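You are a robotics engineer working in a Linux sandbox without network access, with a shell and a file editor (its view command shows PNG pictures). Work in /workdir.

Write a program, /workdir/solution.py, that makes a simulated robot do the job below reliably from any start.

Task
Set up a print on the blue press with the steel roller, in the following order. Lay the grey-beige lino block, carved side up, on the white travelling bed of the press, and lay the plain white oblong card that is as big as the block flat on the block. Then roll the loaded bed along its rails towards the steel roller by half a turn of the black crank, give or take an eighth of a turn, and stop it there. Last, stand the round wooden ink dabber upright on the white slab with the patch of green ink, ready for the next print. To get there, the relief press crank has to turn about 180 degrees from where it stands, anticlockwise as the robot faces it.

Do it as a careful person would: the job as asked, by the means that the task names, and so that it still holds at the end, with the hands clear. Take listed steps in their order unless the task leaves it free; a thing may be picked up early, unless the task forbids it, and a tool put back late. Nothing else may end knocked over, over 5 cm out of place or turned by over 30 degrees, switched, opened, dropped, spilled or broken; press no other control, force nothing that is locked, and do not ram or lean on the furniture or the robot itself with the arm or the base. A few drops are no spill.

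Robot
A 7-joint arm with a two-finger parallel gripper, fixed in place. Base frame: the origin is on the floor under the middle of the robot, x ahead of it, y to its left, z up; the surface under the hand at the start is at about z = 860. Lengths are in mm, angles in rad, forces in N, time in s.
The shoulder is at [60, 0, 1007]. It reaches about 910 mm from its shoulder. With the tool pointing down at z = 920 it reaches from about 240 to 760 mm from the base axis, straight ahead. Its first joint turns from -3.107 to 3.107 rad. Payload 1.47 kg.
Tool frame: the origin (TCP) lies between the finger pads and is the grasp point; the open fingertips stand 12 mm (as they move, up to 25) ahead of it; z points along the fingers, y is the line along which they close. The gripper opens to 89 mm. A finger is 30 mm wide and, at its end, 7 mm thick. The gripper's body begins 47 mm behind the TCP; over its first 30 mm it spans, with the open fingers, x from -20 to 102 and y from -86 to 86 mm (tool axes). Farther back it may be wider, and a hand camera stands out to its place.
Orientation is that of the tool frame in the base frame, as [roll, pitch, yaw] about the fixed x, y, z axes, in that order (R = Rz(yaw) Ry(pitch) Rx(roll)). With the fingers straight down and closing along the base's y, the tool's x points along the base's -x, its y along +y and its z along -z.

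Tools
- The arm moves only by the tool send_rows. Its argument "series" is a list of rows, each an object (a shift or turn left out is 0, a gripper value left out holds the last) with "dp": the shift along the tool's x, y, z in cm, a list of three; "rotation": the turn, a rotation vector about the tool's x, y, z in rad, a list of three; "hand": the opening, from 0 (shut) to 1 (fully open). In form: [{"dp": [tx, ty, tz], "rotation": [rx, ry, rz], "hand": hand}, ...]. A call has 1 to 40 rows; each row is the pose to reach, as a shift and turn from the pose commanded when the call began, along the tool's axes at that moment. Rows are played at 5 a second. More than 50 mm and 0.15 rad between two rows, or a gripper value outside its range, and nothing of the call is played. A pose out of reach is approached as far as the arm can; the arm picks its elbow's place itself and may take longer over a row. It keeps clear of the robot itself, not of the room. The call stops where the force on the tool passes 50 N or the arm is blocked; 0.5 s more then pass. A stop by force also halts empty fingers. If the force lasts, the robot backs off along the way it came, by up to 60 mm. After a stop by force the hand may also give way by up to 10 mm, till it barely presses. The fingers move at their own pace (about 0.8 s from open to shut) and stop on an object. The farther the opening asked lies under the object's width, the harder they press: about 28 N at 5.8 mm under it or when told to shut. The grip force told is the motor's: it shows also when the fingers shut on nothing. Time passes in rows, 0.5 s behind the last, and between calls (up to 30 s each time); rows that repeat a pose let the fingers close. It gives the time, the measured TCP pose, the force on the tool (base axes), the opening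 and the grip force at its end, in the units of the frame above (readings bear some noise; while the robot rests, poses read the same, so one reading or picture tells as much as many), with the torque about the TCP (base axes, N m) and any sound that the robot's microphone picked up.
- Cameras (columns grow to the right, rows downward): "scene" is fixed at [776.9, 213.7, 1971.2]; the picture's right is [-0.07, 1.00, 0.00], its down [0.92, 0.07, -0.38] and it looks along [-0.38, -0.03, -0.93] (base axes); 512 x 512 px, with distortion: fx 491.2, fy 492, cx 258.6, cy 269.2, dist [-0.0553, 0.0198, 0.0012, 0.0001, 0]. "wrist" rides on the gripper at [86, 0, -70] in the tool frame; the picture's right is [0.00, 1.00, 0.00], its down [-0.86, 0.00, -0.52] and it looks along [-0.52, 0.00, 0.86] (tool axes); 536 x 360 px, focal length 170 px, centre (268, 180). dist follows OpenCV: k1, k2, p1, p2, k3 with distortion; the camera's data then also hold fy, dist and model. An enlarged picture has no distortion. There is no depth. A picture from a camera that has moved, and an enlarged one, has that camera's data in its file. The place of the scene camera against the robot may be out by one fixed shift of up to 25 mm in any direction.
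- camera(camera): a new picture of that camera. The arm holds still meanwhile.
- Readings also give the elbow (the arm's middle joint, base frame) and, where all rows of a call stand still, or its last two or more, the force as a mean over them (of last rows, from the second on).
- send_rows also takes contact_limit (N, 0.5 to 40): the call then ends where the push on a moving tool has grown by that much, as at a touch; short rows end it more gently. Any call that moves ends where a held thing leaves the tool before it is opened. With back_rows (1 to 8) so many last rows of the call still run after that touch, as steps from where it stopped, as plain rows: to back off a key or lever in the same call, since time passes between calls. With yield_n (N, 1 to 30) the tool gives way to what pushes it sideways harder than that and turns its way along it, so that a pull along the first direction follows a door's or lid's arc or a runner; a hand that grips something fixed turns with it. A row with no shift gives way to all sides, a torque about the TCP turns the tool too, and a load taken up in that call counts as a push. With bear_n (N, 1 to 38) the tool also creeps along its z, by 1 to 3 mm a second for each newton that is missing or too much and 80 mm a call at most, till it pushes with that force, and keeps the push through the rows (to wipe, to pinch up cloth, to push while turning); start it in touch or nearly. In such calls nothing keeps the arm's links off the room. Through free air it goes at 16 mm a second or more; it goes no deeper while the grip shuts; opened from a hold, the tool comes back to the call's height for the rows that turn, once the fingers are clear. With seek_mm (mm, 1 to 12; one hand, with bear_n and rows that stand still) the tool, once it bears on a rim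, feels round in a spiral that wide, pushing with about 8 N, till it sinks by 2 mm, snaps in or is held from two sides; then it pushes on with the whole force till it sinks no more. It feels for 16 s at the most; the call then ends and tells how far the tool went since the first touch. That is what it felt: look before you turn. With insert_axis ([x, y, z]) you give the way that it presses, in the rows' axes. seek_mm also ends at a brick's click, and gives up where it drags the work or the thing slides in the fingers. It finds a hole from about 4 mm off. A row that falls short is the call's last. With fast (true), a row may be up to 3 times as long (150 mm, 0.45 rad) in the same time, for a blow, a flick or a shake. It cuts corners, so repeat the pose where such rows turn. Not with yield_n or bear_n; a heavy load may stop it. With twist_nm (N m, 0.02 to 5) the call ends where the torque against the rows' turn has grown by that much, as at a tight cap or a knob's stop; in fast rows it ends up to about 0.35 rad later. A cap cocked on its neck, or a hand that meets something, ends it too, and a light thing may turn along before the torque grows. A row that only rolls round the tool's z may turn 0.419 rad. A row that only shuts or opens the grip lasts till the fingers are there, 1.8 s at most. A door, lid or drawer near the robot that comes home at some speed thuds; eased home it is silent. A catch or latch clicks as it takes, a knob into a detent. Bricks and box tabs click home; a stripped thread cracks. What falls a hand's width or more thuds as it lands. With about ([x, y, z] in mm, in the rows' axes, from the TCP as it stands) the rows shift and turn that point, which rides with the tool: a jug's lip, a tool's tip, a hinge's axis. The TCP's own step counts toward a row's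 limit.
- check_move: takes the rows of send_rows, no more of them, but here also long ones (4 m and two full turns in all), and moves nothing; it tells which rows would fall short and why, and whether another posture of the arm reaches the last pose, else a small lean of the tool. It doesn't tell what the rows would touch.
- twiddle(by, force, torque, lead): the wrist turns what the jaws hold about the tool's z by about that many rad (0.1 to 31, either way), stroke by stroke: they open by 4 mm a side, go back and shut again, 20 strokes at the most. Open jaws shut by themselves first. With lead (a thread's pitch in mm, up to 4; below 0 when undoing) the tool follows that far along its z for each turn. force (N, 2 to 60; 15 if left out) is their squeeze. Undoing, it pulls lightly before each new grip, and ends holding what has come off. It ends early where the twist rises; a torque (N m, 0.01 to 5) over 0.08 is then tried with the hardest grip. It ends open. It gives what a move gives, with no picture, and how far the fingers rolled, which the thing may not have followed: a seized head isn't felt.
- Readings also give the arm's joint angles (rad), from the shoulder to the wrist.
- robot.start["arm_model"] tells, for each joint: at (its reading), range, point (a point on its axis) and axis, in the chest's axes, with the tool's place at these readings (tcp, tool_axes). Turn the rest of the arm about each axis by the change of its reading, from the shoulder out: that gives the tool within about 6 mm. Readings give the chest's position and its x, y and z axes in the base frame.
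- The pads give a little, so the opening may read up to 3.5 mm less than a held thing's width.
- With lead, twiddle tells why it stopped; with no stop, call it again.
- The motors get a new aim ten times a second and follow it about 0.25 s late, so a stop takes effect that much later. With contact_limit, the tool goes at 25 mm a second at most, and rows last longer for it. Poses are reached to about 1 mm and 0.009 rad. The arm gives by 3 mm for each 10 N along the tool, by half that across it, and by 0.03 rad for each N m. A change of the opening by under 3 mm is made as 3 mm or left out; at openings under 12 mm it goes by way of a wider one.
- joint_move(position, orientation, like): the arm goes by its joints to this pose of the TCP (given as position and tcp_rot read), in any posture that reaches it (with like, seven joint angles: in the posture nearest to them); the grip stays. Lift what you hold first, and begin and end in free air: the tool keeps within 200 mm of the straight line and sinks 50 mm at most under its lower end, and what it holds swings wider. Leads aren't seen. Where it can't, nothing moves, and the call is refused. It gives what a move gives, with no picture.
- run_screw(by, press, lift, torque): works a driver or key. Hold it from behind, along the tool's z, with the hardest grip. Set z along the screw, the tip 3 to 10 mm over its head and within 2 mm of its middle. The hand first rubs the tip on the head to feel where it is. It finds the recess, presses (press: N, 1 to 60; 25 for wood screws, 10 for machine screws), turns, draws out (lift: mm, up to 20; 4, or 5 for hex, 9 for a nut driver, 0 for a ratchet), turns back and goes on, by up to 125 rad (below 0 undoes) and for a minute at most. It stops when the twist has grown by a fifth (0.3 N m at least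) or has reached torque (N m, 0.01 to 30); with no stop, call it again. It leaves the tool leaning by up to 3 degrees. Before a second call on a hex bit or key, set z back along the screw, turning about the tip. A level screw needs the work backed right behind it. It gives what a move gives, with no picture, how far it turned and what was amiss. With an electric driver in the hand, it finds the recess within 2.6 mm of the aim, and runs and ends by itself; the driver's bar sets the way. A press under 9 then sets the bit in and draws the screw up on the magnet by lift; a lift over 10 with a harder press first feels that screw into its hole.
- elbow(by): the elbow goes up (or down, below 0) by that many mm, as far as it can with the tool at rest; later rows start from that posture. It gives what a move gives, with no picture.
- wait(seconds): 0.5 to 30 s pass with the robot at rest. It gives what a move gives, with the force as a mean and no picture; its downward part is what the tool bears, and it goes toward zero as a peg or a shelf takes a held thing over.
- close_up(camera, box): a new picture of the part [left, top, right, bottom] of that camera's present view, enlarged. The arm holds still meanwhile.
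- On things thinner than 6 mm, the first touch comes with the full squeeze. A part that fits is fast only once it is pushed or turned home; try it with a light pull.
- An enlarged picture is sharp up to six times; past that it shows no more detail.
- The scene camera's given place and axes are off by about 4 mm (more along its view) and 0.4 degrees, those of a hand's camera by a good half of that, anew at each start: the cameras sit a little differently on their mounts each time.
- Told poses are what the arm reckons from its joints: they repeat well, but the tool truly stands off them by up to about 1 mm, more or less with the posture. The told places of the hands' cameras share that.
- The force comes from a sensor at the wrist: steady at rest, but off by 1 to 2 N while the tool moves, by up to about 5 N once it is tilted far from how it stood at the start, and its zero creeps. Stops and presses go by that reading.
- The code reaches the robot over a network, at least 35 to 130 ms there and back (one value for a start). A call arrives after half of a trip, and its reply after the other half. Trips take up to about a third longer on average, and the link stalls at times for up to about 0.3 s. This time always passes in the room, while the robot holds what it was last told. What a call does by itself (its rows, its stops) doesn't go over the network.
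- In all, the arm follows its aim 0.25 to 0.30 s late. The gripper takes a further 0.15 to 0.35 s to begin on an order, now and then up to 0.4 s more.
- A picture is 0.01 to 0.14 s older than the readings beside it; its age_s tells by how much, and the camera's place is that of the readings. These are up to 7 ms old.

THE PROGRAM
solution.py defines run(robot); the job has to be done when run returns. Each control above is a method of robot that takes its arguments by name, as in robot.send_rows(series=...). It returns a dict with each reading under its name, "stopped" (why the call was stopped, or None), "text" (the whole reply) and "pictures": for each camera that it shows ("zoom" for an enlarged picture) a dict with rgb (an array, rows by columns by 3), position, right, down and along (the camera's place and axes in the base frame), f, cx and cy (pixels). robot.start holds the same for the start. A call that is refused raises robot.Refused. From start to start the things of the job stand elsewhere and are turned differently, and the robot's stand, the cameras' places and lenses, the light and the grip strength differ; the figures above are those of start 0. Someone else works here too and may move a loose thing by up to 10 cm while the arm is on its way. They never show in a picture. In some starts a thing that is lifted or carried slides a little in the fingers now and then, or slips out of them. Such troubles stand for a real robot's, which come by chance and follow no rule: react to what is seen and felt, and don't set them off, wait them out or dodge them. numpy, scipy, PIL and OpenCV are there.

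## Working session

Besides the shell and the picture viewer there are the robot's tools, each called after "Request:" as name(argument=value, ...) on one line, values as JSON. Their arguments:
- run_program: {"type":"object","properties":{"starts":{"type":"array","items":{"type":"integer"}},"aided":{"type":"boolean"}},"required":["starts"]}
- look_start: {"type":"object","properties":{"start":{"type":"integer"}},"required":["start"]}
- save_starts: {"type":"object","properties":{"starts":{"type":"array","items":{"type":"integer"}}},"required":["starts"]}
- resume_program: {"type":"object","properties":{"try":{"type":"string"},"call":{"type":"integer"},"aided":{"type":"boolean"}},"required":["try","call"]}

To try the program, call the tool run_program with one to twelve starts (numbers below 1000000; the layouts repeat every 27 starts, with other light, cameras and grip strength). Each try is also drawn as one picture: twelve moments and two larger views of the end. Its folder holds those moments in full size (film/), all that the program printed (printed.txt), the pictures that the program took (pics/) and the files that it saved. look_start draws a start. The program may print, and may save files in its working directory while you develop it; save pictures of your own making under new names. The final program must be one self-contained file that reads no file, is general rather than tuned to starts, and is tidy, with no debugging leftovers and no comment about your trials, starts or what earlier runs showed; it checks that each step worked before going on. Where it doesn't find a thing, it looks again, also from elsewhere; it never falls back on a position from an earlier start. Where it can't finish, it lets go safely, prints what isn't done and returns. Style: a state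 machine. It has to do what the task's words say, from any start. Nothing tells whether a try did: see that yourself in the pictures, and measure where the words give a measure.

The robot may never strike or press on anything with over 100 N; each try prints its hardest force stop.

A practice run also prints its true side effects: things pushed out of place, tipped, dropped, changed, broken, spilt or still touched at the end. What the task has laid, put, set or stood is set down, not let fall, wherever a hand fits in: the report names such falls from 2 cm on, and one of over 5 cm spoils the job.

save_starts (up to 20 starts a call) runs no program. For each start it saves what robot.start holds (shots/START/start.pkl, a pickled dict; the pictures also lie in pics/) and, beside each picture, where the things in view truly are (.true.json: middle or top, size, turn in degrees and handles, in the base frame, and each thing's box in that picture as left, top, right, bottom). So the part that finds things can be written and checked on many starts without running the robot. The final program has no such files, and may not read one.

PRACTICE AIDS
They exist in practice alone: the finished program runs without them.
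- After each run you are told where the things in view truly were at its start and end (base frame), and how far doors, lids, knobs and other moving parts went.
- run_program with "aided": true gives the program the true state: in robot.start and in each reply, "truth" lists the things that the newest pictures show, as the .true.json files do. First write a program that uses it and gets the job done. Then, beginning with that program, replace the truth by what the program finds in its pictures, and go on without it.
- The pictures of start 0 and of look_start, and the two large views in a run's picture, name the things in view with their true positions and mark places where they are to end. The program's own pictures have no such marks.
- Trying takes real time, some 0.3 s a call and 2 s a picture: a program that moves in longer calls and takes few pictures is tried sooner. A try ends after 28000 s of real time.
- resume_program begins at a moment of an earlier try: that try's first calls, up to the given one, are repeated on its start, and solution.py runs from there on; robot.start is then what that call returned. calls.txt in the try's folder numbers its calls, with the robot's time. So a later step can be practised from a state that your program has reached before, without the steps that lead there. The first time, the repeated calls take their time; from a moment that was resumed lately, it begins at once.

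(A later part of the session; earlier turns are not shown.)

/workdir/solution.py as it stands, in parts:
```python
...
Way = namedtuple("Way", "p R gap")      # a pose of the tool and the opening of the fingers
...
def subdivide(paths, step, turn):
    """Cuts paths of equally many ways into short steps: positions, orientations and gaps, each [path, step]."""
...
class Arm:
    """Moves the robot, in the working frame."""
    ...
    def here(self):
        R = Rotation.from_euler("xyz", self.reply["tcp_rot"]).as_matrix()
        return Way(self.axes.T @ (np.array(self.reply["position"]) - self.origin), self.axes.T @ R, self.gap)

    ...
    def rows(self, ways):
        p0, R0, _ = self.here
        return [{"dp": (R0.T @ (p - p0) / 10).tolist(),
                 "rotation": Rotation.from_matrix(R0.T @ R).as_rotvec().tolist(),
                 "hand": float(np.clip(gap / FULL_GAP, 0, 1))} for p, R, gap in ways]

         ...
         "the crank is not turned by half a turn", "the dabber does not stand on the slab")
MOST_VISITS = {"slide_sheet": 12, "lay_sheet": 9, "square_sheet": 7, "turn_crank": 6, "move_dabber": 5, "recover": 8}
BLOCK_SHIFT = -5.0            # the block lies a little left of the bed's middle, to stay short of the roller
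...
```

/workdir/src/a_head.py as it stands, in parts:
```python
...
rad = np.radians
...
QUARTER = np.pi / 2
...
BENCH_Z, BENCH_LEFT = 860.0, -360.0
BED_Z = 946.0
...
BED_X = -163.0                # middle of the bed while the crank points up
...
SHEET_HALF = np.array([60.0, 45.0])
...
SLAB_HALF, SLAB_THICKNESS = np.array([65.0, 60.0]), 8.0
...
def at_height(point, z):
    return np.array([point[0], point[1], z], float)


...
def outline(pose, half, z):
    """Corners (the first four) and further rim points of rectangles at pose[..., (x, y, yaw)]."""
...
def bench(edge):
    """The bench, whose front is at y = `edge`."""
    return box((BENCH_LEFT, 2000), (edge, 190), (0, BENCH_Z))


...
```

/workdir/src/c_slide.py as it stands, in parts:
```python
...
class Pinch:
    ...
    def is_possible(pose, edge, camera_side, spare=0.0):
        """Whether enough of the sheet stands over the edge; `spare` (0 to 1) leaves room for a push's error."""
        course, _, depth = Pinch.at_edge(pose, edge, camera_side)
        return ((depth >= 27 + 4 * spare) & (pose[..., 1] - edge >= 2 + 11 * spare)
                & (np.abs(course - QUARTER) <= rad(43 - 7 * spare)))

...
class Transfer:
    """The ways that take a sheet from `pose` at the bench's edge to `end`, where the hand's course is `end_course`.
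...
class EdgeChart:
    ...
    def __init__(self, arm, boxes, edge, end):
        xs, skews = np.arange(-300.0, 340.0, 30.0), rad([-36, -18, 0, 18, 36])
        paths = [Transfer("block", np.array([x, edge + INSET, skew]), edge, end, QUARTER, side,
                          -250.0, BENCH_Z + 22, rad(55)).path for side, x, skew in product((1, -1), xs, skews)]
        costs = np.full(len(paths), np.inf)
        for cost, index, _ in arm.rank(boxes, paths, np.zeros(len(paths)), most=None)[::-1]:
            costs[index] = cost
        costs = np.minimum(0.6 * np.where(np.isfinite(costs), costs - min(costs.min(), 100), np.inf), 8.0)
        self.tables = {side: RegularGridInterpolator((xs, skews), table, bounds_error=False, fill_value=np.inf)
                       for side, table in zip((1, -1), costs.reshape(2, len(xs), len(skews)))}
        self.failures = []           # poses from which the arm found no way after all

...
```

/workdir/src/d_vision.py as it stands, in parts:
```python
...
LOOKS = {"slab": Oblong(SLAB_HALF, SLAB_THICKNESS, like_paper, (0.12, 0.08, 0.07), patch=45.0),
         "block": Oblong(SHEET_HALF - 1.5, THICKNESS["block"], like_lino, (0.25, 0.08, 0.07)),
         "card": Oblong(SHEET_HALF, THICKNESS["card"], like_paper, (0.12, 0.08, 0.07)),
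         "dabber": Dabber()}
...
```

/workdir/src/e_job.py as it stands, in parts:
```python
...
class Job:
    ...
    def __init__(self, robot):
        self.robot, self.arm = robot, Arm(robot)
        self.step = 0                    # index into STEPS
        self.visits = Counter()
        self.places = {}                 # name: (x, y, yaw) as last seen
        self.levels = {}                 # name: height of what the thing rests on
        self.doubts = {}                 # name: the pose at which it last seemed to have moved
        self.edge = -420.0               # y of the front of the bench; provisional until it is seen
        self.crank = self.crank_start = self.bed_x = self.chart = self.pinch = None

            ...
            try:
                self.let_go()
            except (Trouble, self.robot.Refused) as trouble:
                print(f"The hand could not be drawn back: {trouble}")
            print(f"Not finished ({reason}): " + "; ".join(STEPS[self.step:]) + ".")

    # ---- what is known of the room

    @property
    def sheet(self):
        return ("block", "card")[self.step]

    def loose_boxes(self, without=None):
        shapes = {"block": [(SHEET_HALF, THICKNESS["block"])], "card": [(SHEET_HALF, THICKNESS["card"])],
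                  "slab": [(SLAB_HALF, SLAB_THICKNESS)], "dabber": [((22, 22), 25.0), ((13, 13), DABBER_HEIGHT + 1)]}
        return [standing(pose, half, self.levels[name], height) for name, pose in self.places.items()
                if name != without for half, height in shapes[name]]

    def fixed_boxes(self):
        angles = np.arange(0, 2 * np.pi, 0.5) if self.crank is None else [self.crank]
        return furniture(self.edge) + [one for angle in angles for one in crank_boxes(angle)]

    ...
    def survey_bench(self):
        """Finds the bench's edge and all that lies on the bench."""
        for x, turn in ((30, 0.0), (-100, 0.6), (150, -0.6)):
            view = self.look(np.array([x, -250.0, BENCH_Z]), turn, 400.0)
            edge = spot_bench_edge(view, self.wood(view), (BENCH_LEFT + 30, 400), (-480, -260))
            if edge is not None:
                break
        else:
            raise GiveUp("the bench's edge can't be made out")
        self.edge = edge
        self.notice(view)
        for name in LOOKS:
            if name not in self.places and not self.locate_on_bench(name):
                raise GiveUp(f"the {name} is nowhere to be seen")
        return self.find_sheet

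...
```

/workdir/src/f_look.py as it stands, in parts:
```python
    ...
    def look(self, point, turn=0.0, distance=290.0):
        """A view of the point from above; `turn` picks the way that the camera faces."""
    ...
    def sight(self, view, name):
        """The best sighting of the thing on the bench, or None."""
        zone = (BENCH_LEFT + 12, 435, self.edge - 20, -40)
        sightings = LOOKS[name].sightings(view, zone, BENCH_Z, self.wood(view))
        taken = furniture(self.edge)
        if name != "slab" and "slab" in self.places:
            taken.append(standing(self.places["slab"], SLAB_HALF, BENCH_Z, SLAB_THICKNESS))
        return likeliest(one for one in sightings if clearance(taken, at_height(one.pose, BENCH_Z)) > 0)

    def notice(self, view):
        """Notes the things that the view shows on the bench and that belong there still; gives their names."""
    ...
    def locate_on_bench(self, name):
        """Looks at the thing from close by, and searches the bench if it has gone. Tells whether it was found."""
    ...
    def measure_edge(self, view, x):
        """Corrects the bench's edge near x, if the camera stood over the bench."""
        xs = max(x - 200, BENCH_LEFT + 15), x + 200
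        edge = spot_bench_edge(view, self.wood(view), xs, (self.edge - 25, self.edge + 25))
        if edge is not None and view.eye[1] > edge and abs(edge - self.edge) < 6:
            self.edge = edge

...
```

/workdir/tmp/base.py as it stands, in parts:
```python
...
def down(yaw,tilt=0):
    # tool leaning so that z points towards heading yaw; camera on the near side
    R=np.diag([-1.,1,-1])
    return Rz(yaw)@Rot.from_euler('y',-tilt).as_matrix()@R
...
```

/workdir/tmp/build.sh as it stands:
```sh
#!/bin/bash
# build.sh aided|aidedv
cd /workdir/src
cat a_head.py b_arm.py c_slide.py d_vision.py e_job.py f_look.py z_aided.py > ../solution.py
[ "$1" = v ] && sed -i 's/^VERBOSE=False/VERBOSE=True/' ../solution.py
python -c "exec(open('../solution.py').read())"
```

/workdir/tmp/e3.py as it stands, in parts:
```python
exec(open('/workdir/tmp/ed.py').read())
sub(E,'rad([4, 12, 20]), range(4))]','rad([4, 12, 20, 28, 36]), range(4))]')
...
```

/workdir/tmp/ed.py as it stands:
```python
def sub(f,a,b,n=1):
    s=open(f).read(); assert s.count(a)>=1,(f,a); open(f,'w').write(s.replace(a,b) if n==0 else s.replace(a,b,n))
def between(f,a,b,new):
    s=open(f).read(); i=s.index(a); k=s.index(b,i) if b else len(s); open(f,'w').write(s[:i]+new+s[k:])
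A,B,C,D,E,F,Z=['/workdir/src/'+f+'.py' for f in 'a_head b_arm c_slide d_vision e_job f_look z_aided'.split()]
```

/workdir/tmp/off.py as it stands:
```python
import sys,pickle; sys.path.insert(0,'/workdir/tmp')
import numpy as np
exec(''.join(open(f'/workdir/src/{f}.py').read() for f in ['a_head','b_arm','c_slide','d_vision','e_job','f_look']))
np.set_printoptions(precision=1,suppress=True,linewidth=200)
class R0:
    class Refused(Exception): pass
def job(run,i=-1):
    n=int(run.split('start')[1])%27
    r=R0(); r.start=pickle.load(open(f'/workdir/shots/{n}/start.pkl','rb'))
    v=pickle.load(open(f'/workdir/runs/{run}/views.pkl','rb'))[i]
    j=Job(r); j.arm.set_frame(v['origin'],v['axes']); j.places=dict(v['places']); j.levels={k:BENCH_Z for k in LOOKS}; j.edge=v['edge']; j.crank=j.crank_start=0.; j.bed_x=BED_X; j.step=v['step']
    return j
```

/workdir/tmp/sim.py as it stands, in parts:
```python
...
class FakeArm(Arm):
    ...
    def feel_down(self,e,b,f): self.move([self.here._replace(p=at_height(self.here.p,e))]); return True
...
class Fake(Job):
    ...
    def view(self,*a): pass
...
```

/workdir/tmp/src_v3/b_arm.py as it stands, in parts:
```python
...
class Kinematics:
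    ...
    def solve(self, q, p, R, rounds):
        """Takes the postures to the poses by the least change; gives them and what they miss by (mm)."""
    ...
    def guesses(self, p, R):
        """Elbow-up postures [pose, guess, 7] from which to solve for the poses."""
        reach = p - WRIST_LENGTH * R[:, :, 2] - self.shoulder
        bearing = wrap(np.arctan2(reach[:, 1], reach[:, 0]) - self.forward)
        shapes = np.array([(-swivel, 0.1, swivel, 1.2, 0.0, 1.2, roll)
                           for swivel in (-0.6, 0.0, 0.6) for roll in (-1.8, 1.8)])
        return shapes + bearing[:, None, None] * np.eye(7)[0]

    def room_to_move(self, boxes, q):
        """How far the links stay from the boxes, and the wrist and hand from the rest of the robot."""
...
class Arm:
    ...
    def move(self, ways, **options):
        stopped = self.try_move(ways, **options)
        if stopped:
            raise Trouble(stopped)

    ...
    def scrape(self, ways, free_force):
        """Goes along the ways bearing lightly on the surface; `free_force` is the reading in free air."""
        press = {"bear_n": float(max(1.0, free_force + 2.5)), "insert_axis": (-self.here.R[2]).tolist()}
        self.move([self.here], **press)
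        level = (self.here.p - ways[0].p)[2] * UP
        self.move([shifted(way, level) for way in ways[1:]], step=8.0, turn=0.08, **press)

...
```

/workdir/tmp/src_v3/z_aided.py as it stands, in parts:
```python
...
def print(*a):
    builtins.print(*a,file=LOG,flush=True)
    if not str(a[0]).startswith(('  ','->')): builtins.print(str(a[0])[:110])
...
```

```bash
cd /workdir; awk '$2>88 && $2<100' runs/030_start53/calls.txt | tr '\n' ';'; echo; grep -n "swing\|refused" runs/030_start53/log.txt | head; sed -n '1,22p' runs/023_start1133/log.txt | grep -v feel| cut -c1-120; cat > tmp/t3.py <<'EOF'
from off import *
j=job('030_start53'); arm=j.arm; m=arm.model
print(m.low,m.high)
np.set_printoptions(precision=2)
for pose in ([-4.1,-359.1,rad(-32.6)],[-28.5,-364.9,rad(-12.3)],[30,-365,rad(-20)],[90,-365,rad(0)]):
    T=Transfer('block',np.array(pose),j.edge,np.array([-168,0,BED_Z]),QUARTER,1,-215.,BENCH_Z+22,rad(65))
    for way in (T.down[1],T.lift[0],T.lift[-1]):
        g=m.guesses(way.p[None],way.R[None])[0]; q,miss=m.solve(g,np.tile(way.p,(6,1)),np.tile(way.R,(6,1,1)),60)
        room=m.room_to_move([bench(j.edge)],q); k=np.argmin(miss-room/100)
        print(pose[0],way.p.round(),q[k],miss[k].round(),room[k].round(),'wrist-shoulder',(way.p-247*way.R[:,2]-m.shoulder).round())
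EOF
cd tmp; python t3.py
```

```text
56 88.1 s check_move;57 90.0 s send_rows;58 90.0 s camera;59 92.7 s send_rows;60 94.7 s joint_move;61 95.6 s joint_move;62 96.5 s joint_move;63 97.4 s joint_move;64 98.3 s joint_move;
  crank 0 bed -162.9 frame err [-1.2  1.5] 0.1 true crank 0.0
  camera [-0.7  1.7 -0.3] shoulder [  89.7 -608.3 1007.1]
  edge -379.3 slab [ 306.6 -295.8  -45.3] z860 err [ 2.4 -1.8 -0.4] z860 t0 | block [ 103.2 -205.2   -3.3] z860 err [ 1.
  bench True block [ 102.8 -205.1   -3.2] z860 err [ 0.7 -0.8 -0.3] z860 t0 edge -379.5
-> slide_sheet (step 0, t=31)
   approach 6/60 q [-0.3 -0.1  0.   2.3  0.   1.   1.4]
  bench True block [  26.  -214.9   12. ] z860 err [ 0.8 -1.5 -0.1] z860 t0 edge -379.3
-> slide_sheet (step 0, t=61)
   approach 28/60 q [ 1.  -0.9 -0.5  3.  -1.1  1.1 -1.3]
  MOVED block [  26.  -214.9   12. ] z860 err [ 0.8 -1.5 -0.1] z860 t0
  bench True block [  26.1 -214.9   11.9] z860 err [ 0.9 -1.5 -0.2] z860 t0 edge -379.1
-> slide_sheet (step 0, t=85)
   approach 28/60 q [ 1.  -0.9 -0.5  3.  -1.1  1.1 -1.3]
  bench True block [  -6.1 -359.8  -33. ] z860 err [ 1.5 -1.4 -0.1] z860 t0 edge -385.0
-> slide_sheet (step 0, t=117)
   approach 6/60 q [ 0.2 -0.5  0.   2.6  0.   1.1  0.8]
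  bench True block [ -12.2 -370.8  -32.7] z860 err [ 1.5 -2.3  0.2] z860 t0 edge -386.1
-> lay_sheet (step 0, t=141)
[-3.1 -2.  -3.1 -0.1 -3.1 -1.7 -3.1] [3.1 2.1 3.1 3.2 3.1 3.1 3.1]
-4.1 [ -18. -427.  868.] [ 1.98 -0.77 -0.61  3.02 -1.05  1.62  1.07] 0.0 54.0 wrist-shoulder [-210.   23.   20.]
-4.1 [   4. -393.  868.] [ 1.74 -0.86 -0.6   3.08 -1.2   1.57  0.92] 0.0 38.0 wrist-shoulder [-188.   56.   20.]
-4.1 [   9. -385.  920.] [ 1.73 -1.05 -0.49  3.02 -1.12  1.75  0.75] 0.0 54.0 wrist-shoulder [-183.   64.   72.]
-28.5 [ -22. -430.  868.] [ 2.07 -1.33 -0.65  3.16 -1.28  1.88  0.78] 37.0 14.0 wrist-shoulder [-152.   -6.   20.]
-28.5 [ -13. -391.  868.] [ 1.63 -1.41 -0.66  3.16 -1.48  1.66  0.46] 76.0 14.0 wrist-shoulder [-144.   33.   20.]
-28.5 [ -11. -383.  919.] [ 1.71 -1.49 -0.5   3.16 -1.31  1.77  0.36] 20.0 14.0 wrist-shoulder [-142.   41.   71.]
30 [  32. -432.  868.] [ 2.12 -2.   -0.82  3.16 -1.43  2.53  0.66] 79.0 14.0 wrist-shoulder [-123.   -1.   20.]
30 [  46. -394.  868.] [-3.05 -2.02 -1.59  3.03  0.04  3.11 -3.05] 140.0 -49.0 wrist-shoulder [-109.   36.   20.]
30 [  49. -386.  919.] [ 1.72 -2.02 -0.48  3.16 -1.36  2.21  0.14] 65.0 14.0 wrist-shoulder [-106.   44.   71.]
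90 [  90. -427.  868.] [ 3.05 -2.02  0.15  3.16  0.01  3.11  1.44] 121.0 -65.0 wrist-shoulder [-0. -8. 20.]
90 [  90. -387.  868.] [ 3.05 -2.02 -0.06  3.16 -0.05  3.11  1.56] 121.0 -65.0 wrist-shoulder [-0. 32. 20.]
90 [  90. -379.  919.] [-0.02 -2.02 -0.03  3.16 -0.02  1.42 -1.57] 112.0 14.0 wrist-shoulder [-0. 41. 71.]
```

```bash
cd /workdir; cat tmp/sim.py | head -90; cat tmp/util.py
```

```text
# offline kinematic rehearsal of the whole job
import sys,time,io,contextlib; sys.path.insert(0,'/workdir/tmp')
from util import load
import os
FILES=[f for f in ['a_head','b_arm','c_slide','d_vision','e_job','f_look'] if os.path.exists(f'/workdir/src/{f}.py')]
exec(''.join(open(f'/workdir/src/{f}.py').read() for f in FILES))
SIGHT = np.array([-0.225, 0, 0.974])
np.set_printoptions(precision=2,suppress=True,linewidth=200)
class R0:
    class Refused(Exception): pass
    def check_move(self,series): return {'text':'every row is in reach'}
    def camera(self,camera): return None
class FakeArm(Arm):
    def setq(self,q):
        _,_,p,R=self.model.chain(q[None]); self.reply=dict(self.reply); self.reply.update({'joint angles':list(q),'position':self.axes@p[0]+self.origin,'tcp_rot':Rotation.from_matrix(self.axes@R[0]).as_euler('xyz'),'finger_force':20,'finger_gap':5 if self.gap==0 and self.gripped else self.gap})
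    gripped=False; minroom=99; swings=0
    def try_move(self,ways,**k):
        p,R,g=subdivide([[self.here,*ways]],30.,.15); q=self.posture[None]
        hr=hand_room(self.job.fixed_boxes()[:13]+[bench(-380)],p,R,g).min()
        if hr<-1: self.job.notes.append(f'hand{hr:.0f}@{sys._getframe(2).f_code.co_name}')
        for i in range(p.shape[1]):
            q,m=self.model.solve(q,p[:,i],R[:,i],6)
            if m[0]>3: self.setq(q[0]); return 'fell short in '+sys._getframe(2).f_code.co_name
        self.gap=ways[-1].gap
        if self.gap>0: self.gripped=False
        self.setq(q[0])
    def grip(self,gap): self.gap=gap; self.gripped=gap==0; self.setq(self.posture)
    def feel_down(self,e,b,f): self.move([self.here._replace(p=at_height(self.here.p,e))]); return True
    def swing(self,way,posture): self.swings+=1; self.setq(self.model.solve(posture[None],way.p[None],way.R[None],5)[0][0]); return True
class Fake(Job):
    def __init__(self,i,rng,move):
        s,T,o,F=load(i%27); r=R0(); r.start=s; Job.__init__(self,r); self.arm=FakeArm(r); self.arm.job=self; self.arm.set_frame(o,F); self.notes=[]; self.rng=rng
        def pose(n):
            t=T[n]; c=F.T@(np.array(t['centre'])-o); return np.array([c[0],c[1],rad(t['yaw'])-np.arctan2(F[1,0],F[0,0])])
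        for k,n in {'block':'lino block','card':'printing card','slab':'ink slab','dabber':'ink dabber'}.items(): self.places[k]=pose(n); self.levels[k]=BENCH_Z
        self.edge=-380.; self.crank=self.crank_start=0.; self.bed_start=BED_X; self.arm.setq(self.arm.posture)
        if move:
            n=rng.choice(['block','block','card','dabber'])
            for _ in range(200):
                p=self.places[n]+np.r_[heading(rng.uniform(0,7))[:2]*rng.uniform(30,100),rng.normal()*.2]
                rim=outline(p,SHEET_HALF if n!='dabber' else np.array([23,23.]),861)
                if clearance(self.fixed_boxes()+self.loose_boxes(n),rim).min()>5 and rim[:,1].min()>-385 and rim[:,0].min()>-360: self.places[n]=p; self.notes.append(f'{n}@{p[0]:.0f},{p[1]:.0f},{np.degrees(p[2]):.0f}'); break
    def find_press(self):
        self.look(np.array([-163,0,946.]),200); self.look(np.array([0,-270,860.]),400); return self.find_sheet
    def view(self,*a): pass
    def locate_sheet(self,n):
        self.look(at_height(self.places[n],self.levels[n]),150)
        if self.visits[self.step,'slide_sheet'] and self.levels[n]==BENCH_Z: self.places[n]=self.places[n]+self.rng.normal(size=3)*(3,2,.02)
        if self.levels[n]>BENCH_Z and not self.visits[self.step,'square_sheet'] and n=='card': self.places[n]=self.places[n]+np.r_[heading(self.rng.integers(4)*QUARTER)[:2]*7,0]
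        elif self.levels[n]>BENCH_Z: self.places[n]=self.sheet_target()[0]
    def has_moved(self,n): return False
    def locate_crank(self):
        self.look(np.array([-100,-60,946.]),250)
        if self.visits[2,'turn_crank']: self.crank=np.pi
        return self.crank*BED_TRAVEL
    def locate_dabber(self):
        self.look(at_height(self.places['slab'],868),150); self.look(at_height(self.places['dabber'],880),150)
def one(a):
    i,seed=a; t=time.time(); j=Fake(i,np.random.default_rng(seed*100+i),seed>0); b=io.StringIO()
    with contextlib.redirect_stdout(b): j.run()
    v=j.visits; txt=[l[:70] for l in dict.fromkeys(b.getvalue().split('\n')) if l and not l.startswith('Done')]
    return f"{i:2d} {'ok ' if j.step==4 else 'BAD'} slides {v[0,'slide_sheet']},{v[1,'slide_sheet']} lays {v[0,'lay_sheet']},{v[1,'lay_sheet']} sw {j.arm.swings} {time.time()-t:.0f}s {' '.join(dict.fromkeys(j.notes))} {txt or ''}"
if __name__=='__main__':
    from multiprocessing import Pool
    seed=int(sys.argv[1]); L=[int(x) for x in sys.argv[2:]] or range(27)
    with Pool(2) as P:
        for r in P.imap(one,[(i,seed) for i in L]): print(r,flush=True)
import pickle,numpy as np,json,cv2
np.set_printoptions(precision=2,suppress=True,linewidth=200)
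def load(i):
    s=pickle.load(open(f'/workdir/shots/{i}/start.pkl','rb'))
    T={}
    for c in ['wrist','scene']:
        for t in json.load(open(f'/workdir/shots/{i}/pics/000_{c}.true.json'))['things']: T.setdefault(t['name'],{}).update(t)
    cr=T['relief press crank']; piv=np.array(cr['pivot']); ax=np.array(cr['axis']); ax/=np.linalg.norm(ax)
    v=-ax; u=np.array([v[1],-v[0],0]); F=np.column_stack([u,v,[0,0,1]]); o=np.array([*piv[:2],0])
    return s,T,o,F
def proj(c,P):
    x=P-c['position']; z=x@c['along']; a=(x@c['right'])/z; b=(x@c['down'])/z
    if 'dist' in c:
        k1,k2,p1,p2,k3=c['dist']; r=a*a+b*b; k=1+k1*r+k2*r*r+k3*r**3
        a,b=a*k+2*p1*a*b+p2*(r+2*a*a),b*k+p1*(r+2*b*b)+2*p2*a*b
    return np.stack([c['cx']+c['f']*a,c['cy']+c.get('fy',c['f'])*b],-1)
```

```bash
cd /workdir; cat > tmp/e4.py <<'EOF'
exec(open('/workdir/tmp/ed.py').read())
sub(C,'rad(43 - 7 * spare)','rad(61 - 7 * spare)')
sub(C,'rad([-36, -18, 0, 18, 36])','rad(np.arange(-54, 55, 18))')
sub(C,'''        costs = np.minimum(0.6 * np.where(np.isfinite(costs), costs - min(costs.min(), 100), np.inf), 8.0)''',
'''        costs = np.minimum(0.6 * (costs - min(costs.min(), 100)), 25.0)''')
sub(F,'(BENCH_LEFT + 12, 435, self.edge - 20, -40)','(BENCH_LEFT + 12, 420, self.edge - 20, -40)')
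sub(E,'''        self.edge = -420.0               # y of the front of the bench; provisional until it is seen
''','''        self.edges = []                  # measurements of the y of the bench's front
''')
sub(E,'''    @property
    def sheet(self):''','''    @property
    def edge(self):
        return float(np.median(self.edges)) if self.edges else -420.0

    @property
    def sheet(self):''')
sub(E,'''        self.edge = edge
        self.notice(view)
        for name in LOOKS:
            if name not in self.places and not self.locate_on_bench(name):''','''        self.edges.append(edge)
        self.notice(view)
        for name in LOOKS:
            if (name not in self.places or name == "dabber") and not self.locate_on_bench(name):''')
sub(F,'''        """Corrects the bench's edge near x, if the camera stood over the bench."""''','''        """Measures the bench's edge once more near x, if the camera stood well over the bench."""''')
sub(F,'''        if edge is not None and view.eye[1] > edge and abs(edge - self.edge) < 6:
            self.edge = edge''','''        if edge is not None and view.eye[1] > edge + 30:
            self.edges.append(edge)''')
S='/workdir/tmp/sim.py'
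sub(S,"self.edge=-380.; self.crank=self.crank_start=0.; self.bed_start=BED_X","self.edges=[-380.]; self.crank=self.crank_start=0.; self.bed_x=BED_X")
sub(S,"self.look(np.array([-163,0,946.]),200); self.look(np.array([0,-270,860.]),400); return self.find_sheet","self.look(np.array([30,-250,860.]),0,400); return self.find_sheet\n    survey_bench=find_press")
sub(S,"self.look(at_height(self.places[n],self.levels[n]),150)","self.look(at_height(self.places[n],self.levels[n]))")
sub(S,"self.look(np.array([-100,-60,946.]),250)","self.look(np.array([-130,-120,946.]),0,310.)")
sub(S,"self.look(at_height(self.places['slab'],868),150); self.look(at_height(self.places['dabber'],880),150)","self.look(at_height(self.places['slab'],860)); self.look(at_height(self.places['dabber'],860)+(30,-70,0))")
sub(S,"'finger_gap':5 if self.gap==0 and self.gripped else self.gap","'finger_gap':5 if self.gap==0 and self.gripped else 23 if self.gap==20 else self.gap")
sub(S,"    def feel_down(","    def scrape(self,ways,f): self.move(ways)\n    def feel_down(")
sub(S,"rng.choice(['block','block','card','dabber'])","rng.choice(['block','block','block','card','dabber','slab'])")
sub(S,"outline(p,SHEET_HALF if n!='dabber' else np.array([23,23.]),861)","outline(p,{'dabber':np.array([23,23.]),'slab':SLAB_HALF}.get(n,SHEET_HALF),861)")
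sub('/workdir/tmp/off.py',"j.edge=v['edge']","j.edges=[v['edge']]")
EOF
python tmp/e4.py; cd tmp; export OMP_NUM_THREADS=1 OPENBLAS_NUM_THREADS=1; timeout 570 python sim.py 0 2>&1 | cut -c1-200
```

```text
 0 ok  slides 1,2 lays 1,1 sw 23 13s  
 1 ok  slides 1,1 lays 1,1 sw 21 12s  
 2 ok  slides 1,1 lays 1,1 sw 21 12s  
 3 ok  slides 2,1 lays 1,1 sw 24 13s  
 4 ok  slides 1,1 lays 1,1 sw 21 12s  
 5 ok  slides 1,2 lays 1,1 sw 24 12s  
 6 ok  slides 1,1 lays 1,1 sw 21 12s  
 7 ok  slides 1,1 lays 1,1 sw 21 12s  
 8 ok  slides 1,1 lays 1,1 sw 21 12s  
 9 ok  slides 1,1 lays 1,1 sw 21 12s  
10 ok  slides 1,1 lays 1,1 sw 21 12s  
11 ok  slides 1,2 lays 1,1 sw 23 13s  
12 ok  slides 1,2 lays 1,1 sw 23 13s  
13 ok  slides 3,2 lays 1,1 sw 27 14s  
14 ok  slides 2,2 lays 1,1 sw 25 13s  
15 ok  slides 1,1 lays 1,1 sw 24 11s  
16 ok  slides 1,2 lays 1,1 sw 23 12s  
17 ok  slides 1,1 lays 1,1 sw 21 12s  
18 ok  slides 1,2 lays 1,1 sw 26 13s  
19 ok  slides 1,1 lays 1,1 sw 21 12s  
20 ok  slides 1,1 lays 1,1 sw 21 11s  
21 ok  slides 1,1 lays 1,1 sw 21 11s  
22 ok  slides 1,1 lays 1,1 sw 21 12s  
23 ok  slides 1,2 lays 1,1 sw 24 13s  
24 ok  slides 1,1 lays 1,1 sw 21 12s  
25 ok  slides 2,1 lays 1,1 sw 26 13s  
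26 ok  slides 3,1 lays 1,1 sw 25 14s  
```

```bash
cd /workdir/tmp; export OMP_NUM_THREADS=1 OPENBLAS_NUM_THREADS=1; for s in 1 2 3; do timeout 570 python sim.py $s > sim$s.txt 2>&1; done; cat sim[123].txt | grep -E "BAD|\[|slides [4-9]|,[4-9]|hand|lays [2-9]|lays .,[2-9]" | cut -c1-220; cat sim[123].txt | wc -l
```

```text
 2 ok  slides 1,1 lays 1,1 sw 21 10s block@103,-255,81 
 5 ok  slides 1,2 lays 1,1 sw 23 13s block@85,-250,51 
10 ok  slides 1,2 lays 1,2 sw 23 12s card@-202,-324,1 
14 ok  slides 2,2 lays 1,1 sw 25 11s block@52,-200,71 
24 ok  slides 1,1 lays 1,1 sw 21 10s slab@343,-269,67 
 0 ok  slides 1,2 lays 1,1 sw 23 11s block@29,-254,81 
 2 ok  slides 1,1 lays 1,1 sw 22 10s block@33,-240,94 
 5 ok  slides 1,2 lays 1,1 sw 23 11s card@-132,-202,7 
 6 ok  slides 1,2 lays 1,1 sw 23 12s card@-221,-249,7 
12 ok  slides 1,2 lays 1,1 sw 23 11s block@10,-240,40 
14 ok  slides 1,2 lays 1,1 sw 23 11s block@80,-242,66 
16 ok  slides 1,1 lays 1,1 sw 21 10s slab@216,-276,89 
22 ok  slides 1,1 lays 1,1 sw 21 11s block@45,-290,79 
 0 ok  slides 1,2 lays 1,1 sw 23 11s block@78,-297,67 
 5 ok  slides 1,2 lays 1,1 sw 23 11s block@151,-267,47 
10 ok  slides 1,1 lays 1,1 sw 21 10s block@73,-222,79 
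12 ok  slides 1,2 lays 1,1 sw 23 11s block@68,-251,72 
14 ok  slides 2,2 lays 1,1 sw 25 13s block@49,-213,63 
15 BAD slides 1,11 lays 1,0 sw 20 9s card@-143,-191,12 ['slide_sheet: no push brings the card to the edge', 'Not finished (too many tries): the card is not laid on the block; the ']
16 ok  slides 2,1 lays 1,1 sw 23 12s block@113,-252,6 
17 ok  slides 4,1 lays 1,1 sw 27 14s block@93,-184,-90 
19 ok  slides 1,1 lays 1,1 sw 21 12s slab@266,-223,6 
22 ok  slides 1,1 lays 1,1 sw 21 12s block@-4,-263,90 
81
```

```bash
cd /workdir/tmp; export OMP_NUM_THREADS=1 OPENBLAS_NUM_THREADS=1; for s in 4 5 6; do timeout 570 python sim.py $s > sim$s.txt 2>&1; done; grep -E "BAD|\[|slides ([4-9]|.,[4-9])|hand|lays [2-9]|lays .,[2-9]" sim[1-6].txt | cut -c1-220; cat sim[1-6].txt | wc -l
```

```text
sim1.txt:10 ok  slides 1,2 lays 1,2 sw 23 12s card@-202,-324,1 
sim3.txt:15 BAD slides 1,11 lays 1,0 sw 20 9s card@-143,-191,12 ['slide_sheet: no push brings the card to the edge', 'Not finished (too many tries): the card is not laid on the block; the ']
sim3.txt:17 ok  slides 4,1 lays 1,1 sw 27 14s block@93,-184,-90 
sim4.txt: 0 ok  slides 1,2 lays 1,1 sw 22 12s dabber@-88,-199,-43 ['turn_crank: no way for the arm to turn the crank']
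sim5.txt:14 ok  slides 1,4 lays 1,1 sw 27 14s slab@256,-264,88 
sim5.txt:15 ok  slides 10,2 lays 1,1 sw 41 17s block@8,-187,3 ['slide_sheet: no push brings the block to the edge']
sim6.txt:12 ok  slides 1,1 lays 1,1 sw 20 11s dabber@-102,-172,-26 ['turn_crank: no way for the arm to turn the crank']
162
```

```bash
cd /workdir; cat > tmp/z_drop.py <<'EOF'

DROPS=DROPSET
_try=Arm.try_move
def dropping(self,ways,**k):
    fr=sys._getframe(2); fn=fr.f_code.co_name
    if fn in('lay_sheet','move_dabber') and self.holding and k.get('step')==25.0 and len(ways)>1:
        j=fr.f_locals['self']
        if j.step in DROPS:
            DROPS.remove(j.step)
            rng=np.random.default_rng(int(abs(self.camera_error[0])*1e6)+j.step); u=rng.uniform(0.05,1)
            p,R,g=subdivide([[self.here,*ways]],25.,.12); n=max(2,int(u*p.shape[1]))
            W=[Way(*w) for w in zip(p[0,1:n+2],R[0,1:n+2],g[0,1:n+2])]
            W=W[:-2]+[w._replace(gap=40. if j.step==3 else 14.) for w in W[-2:]]
            for i in range(0,len(W),38): self.reply=self.robot.send_rows(series=self.rows(W[i:i+38]+W[i:i+38][-1:]*3))
            self.reply=self.robot.send_rows(series=[{'hand':.4 if j.step==3 else .15}]*4); self.gap=self.reply['finger_gap']
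            print(f'DROP step {j.step} u {u:.2f} at {self.here.p}')
            return 'the held thing left the tool'
    return _try(self,ways,**k)
Arm.try_move=dropping
EOF
bash tmp/build.sh; sed 's/DROPSET/{0,1,3}/' tmp/z_drop.py >> solution.py
```

```text
(no output)
```

Request:
run_program(starts=[2026,2028,2030,2032,2034,2036,2038,2051], aided=true)

```text
start 2026: the program ran to its end; ended at 251 s after 185 calls; force stops 0; side effects: lino block tipped; lino block was dropped, not set down; lino block was let fall 6 cm into its place; picture: runs/031_start2026/film.png
truly, at the start (base frame, mm): lino block middle [624.0, 25.0, 863.0], turned 135.0 degrees; relief press bed top top [684.0, 334.0, 946.0], turned -45.0 degrees; printing card middle [502.0, 106.0, 860.0], turned -44.0 degrees; relief press crank middle [793.0, 213.0, 984.0], turned to 0.0 degrees (shut 0.0, open 667.0); ink dabber middle [414.0, 303.0, 907.0], turned 174.0 degrees; ink slab middle [795.0, -68.0, 864.0], turned 9.0 degrees
truly, at the end (base frame, mm): lino block middle [572.0, 229.0, 871.0], turned 133.0 degrees; relief press bed top top [684.0, 334.0, 946.0], turned -45.0 degrees; printing card middle [502.0, 106.0, 860.0], turned -44.0 degrees; relief press crank middle [793.0, 213.0, 984.0], turned to 0.0 degrees (shut 0.0, open 667.0); ink dabber middle [414.0, 303.0, 907.0], turned 174.0 degrees; ink slab middle [795.0, -68.0, 864.0], turned 9.0 degrees; relief press bed middle [684.0, 334.0, 940.0], slid to 0.0 (shut 0.0, open 326.0)
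truly, parts that move: relief press crank turns from 0 (shut) to 667 (open) degrees: 0 at the start, 0 to 0 on the way, 0 at the end; relief press bed slides from 0 (shut) to 326 (open) mm: 0 at the start, 0 to 0 on the way, 0 at the end; tenth drying rack leaf turns from 0 (shut) to 40 (open) degrees: -0 at the start, -0 to -0 on the way, -0 at the end; ninth drying rack leaf turns from 0 (shut) to 40 (open) degrees: -0 at the start, -0 to -0 on the way, -0 at the end; eighth drying rack leaf turns from 0 (shut) to 40 (open) degrees: -0 at the start, -0 to -0 on the way, -0 at the end; seventh drying rack leaf turns from 0 (shut) to 40 (open) degrees: -0 at the start, -0 to -0 on the way, -0 at the end; lino drawer slides from 0 (shut) to 416 (open) mm: 0 at the start, 0 to 0 on the way, 0 at the end
DROP step 0 u 0.62 at [-180.6 -235.9 1016.1]
lay_sheet: the held thing left the tool
slide_sheet: no push brings the block to the edge
slide_sheet: no push brings the block to the edge
slide_sheet: no push brings the block to the edge
slide_sheet: no push brings the block to the edge
slide_sheet: no push brings the block to the edge
slide_sheet: no push brings the block to the edge
slide_sheet: no push brings the block to the edge
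slide_sheet: no push brings the block to the edge
Not finished (too many tries): the block is not laid on the bed; the card is not laid on the block; the crank 
{'slide_0': 9, 'recove0': 9}

start 2028: the program ran to its end; ended at 172 s after 108 calls; force stops 0; side effects: none; picture: runs/031_start2028/film.png
truly, at the start (base frame, mm): lino block middle [446.0, -394.0, 863.0], turned 148.0 degrees; relief press bed top top [670.0, -197.0, 946.0], turned -90.0 degrees; printing card middle [380.0, -230.0, 860.0], turned -89.0 degrees; relief press crank middle [662.0, -360.0, 984.0], turned to 0.0 degrees (shut 0.0, open 667.0); ink dabber middle [477.0, -217.0, 907.0], turned -49.0 degrees; ink slab middle [493.0, -684.0, 864.0], turned -88.0 degrees
truly, at the end (base frame, mm): lino block middle [618.0, -193.0, 949.0], turned 91.0 degrees; relief press bed top top [670.0, -197.0, 946.0], turned -90.0 degrees; printing card middle [380.0, -230.0, 860.0], turned -89.0 degrees; relief press crank middle [662.0, -360.0, 984.0], turned to 0.0 degrees (shut 0.0, open 667.0); ink dabber middle [477.0, -217.0, 907.0], turned -49.0 degrees; ink slab middle [493.0, -684.0, 864.0], turned -88.0 degrees; cosmos blossom middle [370.0, -830.0, 862.0], turned 0.0 degrees; flower press screw middle [530.0, -890.0, 1033.0], turned to 0.0 degrees (shut 0.0, open 1440.0)
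truly, parts that move: relief press crank turns from 0 (shut) to 667 (open) degrees: 0 at the start, 0 to 0 on the way, 0 at the end; relief press bed slides from 0 (shut) to 326 (open) mm: 0 at the start, 0 to 0 on the way, 0 at the end; tenth drying rack leaf turns from 0 (shut) to 40 (open) degrees: -0 at the start, -0 to -0 on the way, -0 at the end; ninth drying rack leaf turns from 0 (shut) to 40 (open) degrees: -0 at the start, -0 to -0 on the way, -0 at the end; eighth drying rack leaf turns from 0 (shut) to 40 (open) degrees: -0 at the start, -0 to -0 on the way, -0 at the end; flower press platen slides from 0 (shut) to 33 (open) mm: 0 at the start, 0 to 0 on the way, 0 at the end; lino drawer slides from 0 (shut) to 416 (open) mm: 0 at the start, 0 to 0 on the way, 0 at the end; flower press screw turns from 0 (shut) to 1440 (open) degrees: 0 at the start, 0 to 0 on the way, 0 at the end
DROP step 0 u 0.97 at [-181.3  -45.9 1036.5]
lay_sheet: the held thing left the tool
Not finished (the block is nowhere to be seen): the block is not laid on the bed; the card is not laid on the 
{'slide_0': 2}

start 2030: the program ran to its end; ended at 305 s after 210 calls; force stops 0; side effects: none; picture: runs/031_start2030/film.png
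truly, at the start (base frame, mm): lino block middle [514.0, -303.0, 863.0], turned -45.0 degrees; relief press bed top top [720.0, 3.0, 946.0], turned -90.0 degrees; printing card middle [430.0, -30.0, 860.0], turned -89.0 degrees; relief press crank middle [712.0, -160.0, 984.0], turned to 0.0 degrees (shut 0.0, open 667.0); ink dabber middle [574.0, 151.0, 907.0], turned -163.0 degrees; ink slab middle [476.0, -507.0, 864.0], turned -151.0 degrees
truly, at the end (base frame, mm): lino block middle [447.0, -32.0, 864.0], turned -87.0 degrees; relief press bed top top [720.0, 3.0, 946.0], turned -90.0 degrees; printing card middle [414.0, 49.0, 860.0], turned -54.0 degrees; relief press crank middle [712.0, -160.0, 984.0], turned to 0.0 degrees (shut 0.0, open 667.0); ink dabber middle [574.0, 151.0, 907.0], turned -163.0 degrees; ink slab middle [476.0, -507.0, 864.0], turned -151.0 degrees; relief press bed middle [720.0, 3.0, 940.0], slid to 0.0 (shut 0.0, open 326.0)
truly, parts that move: relief press crank turns from 0 (shut) to 667 (open) degrees: 0 at the start, 0 to 0 on the way, 0 at the end; relief press bed slides from 0 (shut) to 326 (open) mm: 0 at the start, 0 to 0 on the way, 0 at the end; tenth drying rack leaf turns from 0 (shut) to 40 (open) degrees: -0 at the start, -0 to -0 on the way, -0 at the end; ninth drying rack leaf turns from 0 (shut) to 40 (open) degrees: -0 at the start, -0 to -0 on the way, -0 at the end; eighth drying rack leaf turns from 0 (shut) to 40 (open) degrees: -0 at the start, -0 to -0 on the way, -0 at the end; flower press screw turns from 0 (shut) to 1440 (open) degrees: 0 at the start, 0 to 0 on the way, 0 at the end; flower press platen slides from 0 (shut) to 33 (open) mm: 0 at the start, 0 to 0 on the way, 0 at the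 end; lino drawer slides from 0 (shut) to 416 (open) mm: 0 at the start, 0 to 0 on the way, 0 at the end
DROP step 0 u 0.49 at [-192.2 -259.9  961. ]
lay_sheet: the held thing left the tool
slide_sheet: no push brings the block to the edge
slide_sheet: no push brings the block to the edge
slide_sheet: no push brings the block to the edge
slide_sheet: no push brings the block to the edge
slide_sheet: no push brings the block to the edge
slide_sheet: no push brings the block to the edge
slide_sheet: no push brings the block to the edge
slide_sheet: no push brings the block to the edge
Not finished (too many tries): the block is not laid on the bed; the card is not laid on the block; the crank 
{'slide_0': 10, 'recove0': 9}

start 2032: the program ran to its end; ended at 672 s after 359 calls; force stops 0; side effects: none; picture: runs/031_start2032/film.png
truly, at the start (base frame, mm): lino block middle [457.0, -66.0, 863.0], turned -49.0 degrees; relief press bed top top [578.0, 299.0, 946.0], turned -45.0 degrees; printing card middle [396.0, 71.0, 860.0], turned -44.0 degrees; relief press crank middle [687.0, 178.0, 984.0], turned to 0.0 degrees (shut 0.0, open 667.0); ink dabber middle [373.0, 269.0, 907.0], turned -50.0 degrees; ink slab middle [759.0, -140.0, 864.0], turned -130.0 degrees
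truly, at the end (base frame, mm): lino block middle [654.0, 258.0, 949.0], turned -44.0 degrees; relief press bed top top [641.0, 236.0, 946.0], turned -45.0 degrees; printing card middle [642.0, 250.0, 953.0], turned -44.0 degrees; relief press crank middle [687.0, 178.0, 976.0], turned to 183.5 degrees (shut 0.0, open 667.0); ink dabber middle [758.0, -139.0, 915.0], turned -66.0 degrees; ink slab middle [759.0, -140.0, 864.0], turned -130.0 degrees; cosmos blossom middle [813.0, -361.0, 862.0], turned 45.0 degrees; flower press screw middle [969.0, -290.0, 1033.0], turned to 0.0 degrees (shut 0.0, open 1440.0)
truly, parts that move: relief press crank turns from 0 (shut) to 667 (open) degrees: 0 at the start, 0 to 183.5 on the way, 183.5 at the end; relief press bed slides from 0 (shut) to 326 (open) mm: 0 at the start, 0 to 89.7 on the way, 89.7 at the end; lino drawer slides from 0 (shut) to 416 (open) mm: 0 at the start, 0 to 0 on the way, 0 at the end; tenth drying rack leaf turns from 0 (shut) to 40 (open) degrees: -0 at the start, -0 to -0 on the way, -0 at the end; ninth drying rack leaf turns from 0 (shut) to 40 (open) degrees: -0 at the start, -0 to -0 on the way, -0 at the end; eighth drying rack leaf turns from 0 (shut) to 40 (open) degrees: -0 at the start, -0 to -0 on the way, -0 at the end; card drawer slides from 0 (shut) to 416 (open) mm: 0 at the start, 0 to 0 on the way, 0 at the end; flower press screw turns from 0 (shut) to 1440 (open) degrees: 0 at the start, 0 to 0 on the way, 0 at the end
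DROP step 0 u 0.11 at [  68.2 -300.1  954.5]
lay_sheet: the held thing left the tool
DROP step 1 u 0.92 at [-195.3  -50.9 1035.4]
lay_sheet: the held thing left the tool
DROP step 3 u 0.91 at [ 149.9 -193.2  953. ]
move_dabber: the held thing left the tool
Done: the block and the card lie on the bed, the crank is turned and the dabber stands on the ink.
{'slide_0': 3, 'lay_sh0': 2, 'square1': 6, 'move_d3': 2}

start 2034: the program ran to its end; ended at 237 s after 166 calls; force stops 0; side effects: none; picture: runs/031_start2034/film.png
truly, at the start (base frame, mm): lino block middle [624.0, 0.0, 863.0], turned 5.0 degrees; relief press bed top top [613.0, 405.0, 946.0], turned -45.0 degrees; printing card middle [431.0, 177.0, 860.0], turned -44.0 degrees; relief press crank middle [722.0, 284.0, 984.0], turned to 0.0 degrees (shut 0.0, open 667.0); ink dabber middle [380.0, 344.0, 907.0], turned -47.0 degrees; ink slab middle [724.0, -143.0, 864.0], turned -157.0 degrees
truly, at the end (base frame, mm): lino block middle [377.0, 311.0, 863.0], turned -12.0 degrees; relief press bed top top [613.0, 405.0, 946.0], turned -45.0 degrees; printing card middle [395.0, 217.0, 860.0], turned -13.0 degrees; relief press crank middle [722.0, 284.0, 984.0], turned to 0.0 degrees (shut 0.0, open 667.0); ink dabber middle [305.0, 367.0, 908.0], turned -94.0 degrees; ink slab middle [724.0, -143.0, 864.0], turned -157.0 degrees; cosmos blossom middle [849.0, -255.0, 862.0], turned 45.0 degrees; flower press screw middle [1004.0, -184.0, 1033.0], turned to 0.0 degrees (shut 0.0, open 1440.0)
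truly, parts that move: relief press crank turns from 0 (shut) to 667 (open) degrees: 0 at the start, 0 to 0 on the way, 0 at the end; relief press bed slides from 0 (shut) to 326 (open) mm: 0 at the start, 0 to 0 on the way, 0 at the end; tenth drying rack leaf turns from 0 (shut) to 40 (open) degrees: -0 at the start, -0 to -0 on the way, -0 at the end; ninth drying rack leaf turns from 0 (shut) to 40 (open) degrees: -0 at the start, -0 to -0 on the way, -0 at the end; eighth drying rack leaf turns from 0 (shut) to 40 (open) degrees: -0 at the start, -0 to -0 on the way, -0 at the end; flower press platen slides from 0 (shut) to 33 (open) mm: 0 at the start, 0 to 0 on the way, 0 at the end; lino drawer slides from 0 (shut) to 416 (open) mm: 0 at the start, 0 to 0 on the way, 0 at the end; seventh drying rack leaf turns from 0 (shut) to 40 (open) degrees: -0 at the start, -0 to -0 on the way, -0 at the end
DROP step 0 u 0.71 at [-192.  -208.  1038.6]
lay_sheet: the held thing left the tool
slide_sheet: no push brings the block to the edge
slide_sheet: no push brings the block to the edge
Not finished (the dabber is nowhere to be seen): the block is not laid on the bed; the card is not laid on the
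{'slide_0': 5, 'recove0': 3}

start 2036: the program ran to its end; ended at 166 s after 114 calls; force stops 0; side effects: lino block tipped; lino block was dropped, not set down; lino block was let fall 9 cm into its place; picture: runs/031_start2036/film.png
truly, at the start (base frame, mm): lino block middle [638.0, 35.0, 863.0], turned 160.0 degrees; relief press bed top top [684.0, 334.0, 946.0], turned -45.0 degrees; printing card middle [502.0, 106.0, 860.0], turned -44.0 degrees; relief press crank middle [793.0, 213.0, 984.0], turned to 0.0 degrees (shut 0.0, open 667.0); ink dabber middle [540.0, 194.0, 907.0], turned 34.0 degrees; ink slab middle [730.0, -175.0, 864.0], turned 140.0 degrees
truly, at the end (base frame, mm): lino block middle [549.0, 119.0, 876.0], turned -90.0 degrees; relief press bed top top [684.0, 334.0, 946.0], turned -45.0 degrees; printing card middle [486.0, 75.0, 860.0], turned -48.0 degrees; relief press crank middle [793.0, 213.0, 984.0], turned to 0.0 degrees (shut 0.0, open 667.0); ink dabber middle [537.0, 184.0, 909.0], turned 15.0 degrees; ink slab middle [730.0, -175.0, 864.0], turned 140.0 degrees; cosmos blossom middle [919.0, -325.0, 862.0], turned 45.0 degrees
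truly, parts that move: relief press crank turns from 0 (shut) to 667 (open) degrees: 0 at the start, 0 to 0 on the way, 0 at the end; relief press bed slides from 0 (shut) to 326 (open) mm: 0 at the start, 0 to 0 on the way, 0 at the end; tenth drying rack leaf turns from 0 (shut) to 40 (open) degrees: -0 at the start, -0 to -0 on the way, -0 at the end; ninth drying rack leaf turns from 0 (shut) to 40 (open) degrees: -0 at the start, -0 to -0 on the way, -0 at the end; eighth drying rack leaf turns from 0 (shut) to 40 (open) degrees: -0 at the start, -0 to -0 on the way, -0 at the end; seventh drying rack leaf turns from 0 (shut) to 40 (open) degrees: -0 at the start, -0 to -0 on the way, -0 at the end; lino drawer slides from 0 (shut) to 416 (open) mm: 0 at the start, 0 to 0 on the way, 0 at the end; flower press screw turns from 0 (shut) to 1440 (open) degrees: 0 at the start, 0 to 0 on the way, 0 at the end
DROP step 0 u 0.32 at [  11.8 -240.9 1039.5]
lay_sheet: the held thing left the tool
Not finished (the block is nowhere to be seen): the block is not laid on the bed; the card is not laid on the 
{'lay_sh0': 2}

start 2038: the program ran to its end; ended at 206 s after 132 calls; force stops 0; side effects: lino block tipped; picture: runs/031_start2038/film.png
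truly, at the start (base frame, mm): lino block middle [491.0, 171.0, 863.0], turned -107.0 degrees; relief press bed top top [507.0, 440.0, 946.0], turned -45.0 degrees; printing card middle [325.0, 212.0, 860.0], turned -44.0 degrees; relief press crank middle [616.0, 319.0, 984.0], turned to 0.0 degrees (shut 0.0, open 667.0); ink dabber middle [203.0, 340.0, 907.0], turned 149.0 degrees; ink slab middle [523.0, -48.0, 864.0], turned 139.0 degrees
truly, at the end (base frame, mm): lino block middle [504.0, 175.0, 905.0], turned -10.0 degrees; relief press bed top top [507.0, 440.0, 946.0], turned -45.0 degrees; printing card middle [325.0, 212.0, 860.0], turned -44.0 degrees; relief press crank middle [616.0, 319.0, 984.0], turned to 0.0 degrees (shut 0.0, open 667.0); ink dabber middle [203.0, 340.0, 907.0], turned 149.0 degrees; ink slab middle [523.0, -48.0, 864.0], turned 139.0 degrees; flower press screw middle [898.0, -149.0, 1033.0], turned to 0.0 degrees (shut 0.0, open 1440.0); cosmos blossom middle [742.0, -219.0, 862.0], turned 45.0 degrees; flower press platen middle [898.0, -149.0, 926.0], slid to 0.0 (shut 0.0, open 33.0); cosmos blossom middle [792.0, -269.0, 862.0], turned 45.0 degrees
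truly, parts that move: relief press crank turns from 0 (shut) to 667 (open) degrees: 0 at the start, 0 to 0 on the way, 0 at the end; relief press bed slides from 0 (shut) to 326 (open) mm: 0 at the start, 0 to 0 on the way, 0 at the end; tenth drying rack leaf turns from 0 (shut) to 40 (open) degrees: -0 at the start, -0 to -0 on the way, -0 at the end; ninth drying rack leaf turns from 0 (shut) to 40 (open) degrees: -0 at the start, -0 to -0 on the way, -0 at the end; eighth drying rack leaf turns from 0 (shut) to 40 (open) degrees: -0 at the start, -0 to -0 on the way, -0 at the end; lino drawer slides from 0 (shut) to 416 (open) mm: 0 at the start, 0 to 0 on the way, 0 at the end; flower press screw turns from 0 (shut) to 1440 (open) degrees: 0 at the start, 0 to 0 on the way, 0 at the end; flower press platen slides from 0 (shut) to 33 (open) mm: 0 at the start, 0 to 0 on the way, 0 at the end
DROP step 0 u 0.28 at [   1.8 -219.5  965.7]
lay_sheet: the held thing left the tool
Not finished (the block is nowhere to be seen): the block is not laid on the bed; the card is not laid on the 
{'slide_0': 3, 'lay_sh0': 2}

start 2051: the program ran to its end; ended at 295 s after 211 calls; force stops 0; side effects: none; picture: runs/031_start2051/film.png
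truly, at the start (base frame, mm): lino block middle [464.0, -13.0, 863.0], turned -93.0 degrees; relief press bed top top [670.0, 253.0, 946.0], turned -90.0 degrees; printing card middle [380.0, 220.0, 860.0], turned -89.0 degrees; relief press crank middle [662.0, 90.0, 984.0], turned to 0.0 degrees (shut 0.0, open 667.0); ink dabber middle [494.0, 403.0, 907.0], turned -121.0 degrees; ink slab middle [374.0, -215.0, 864.0], turned -135.0 degrees; flower press screw middle [530.0, -440.0, 1033.0], turned to 0.0 degrees (shut 0.0, open 1440.0); cosmos blossom middle [370.0, -380.0, 862.0], turned 0.0 degrees
truly, at the end (base frame, mm): lino block middle [388.0, 252.0, 864.0], turned -90.0 degrees; relief press bed top top [670.0, 253.0, 946.0], turned -90.0 degrees; printing card middle [382.0, 225.0, 860.0], turned -91.0 degrees; relief press crank middle [662.0, 90.0, 984.0], turned to 0.0 degrees (shut 0.0, open 667.0); ink dabber middle [494.0, 403.0, 907.0], turned -121.0 degrees; ink slab middle [374.0, -215.0, 864.0], turned -135.0 degrees; relief press bed middle [670.0, 253.0, 940.0], slid to 0.0 (shut 0.0, open 326.0)
truly, parts that move: relief press crank turns from 0 (shut) to 667 (open) degrees: 0 at the start, 0 to 0 on the way, 0 at the end; flower press screw turns from 0 (shut) to 1440 (open) degrees: 0 at the start, 0 to 0 on the way, 0 at the end; relief press bed slides from 0 (shut) to 326 (open) mm: 0 at the start, 0 to 0 on the way, 0 at the end; tenth drying rack leaf turns from 0 (shut) to 40 (open) degrees: -0 at the start, -0 to -0 on the way, -0 at the end; ninth drying rack leaf turns from 0 (shut) to 40 (open) degrees: -0 at the start, -0 to -0 on the way, -0 at the end; flower press platen slides from 0 (shut) to 33 (open)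 mm: 0 at the start, 0 to 0 on the way, 0 at the end; lino drawer slides from 0 (shut) to 416 (open) mm: 0 at the start, 0 to 0 on the way, 0 at the end
DROP step 0 u 0.43 at [-143.2 -289.   966.5]
lay_sheet: the held thing left the tool
slide_sheet: no push brings the block to the edge
slide_sheet: no push brings the block to the edge
slide_sheet: no push brings the block to the edge
slide_sheet: no push brings the block to the edge
slide_sheet: no push brings the block to the edge
slide_sheet: no push brings the block to the edge
slide_sheet: no push brings the block to the edge
slide_sheet: no push brings the block to the edge
Not finished (too many tries): the block is not laid on the bed; the card is not laid on the block; the crank 
{'slide_0': 11, 'recove0': 9}
```

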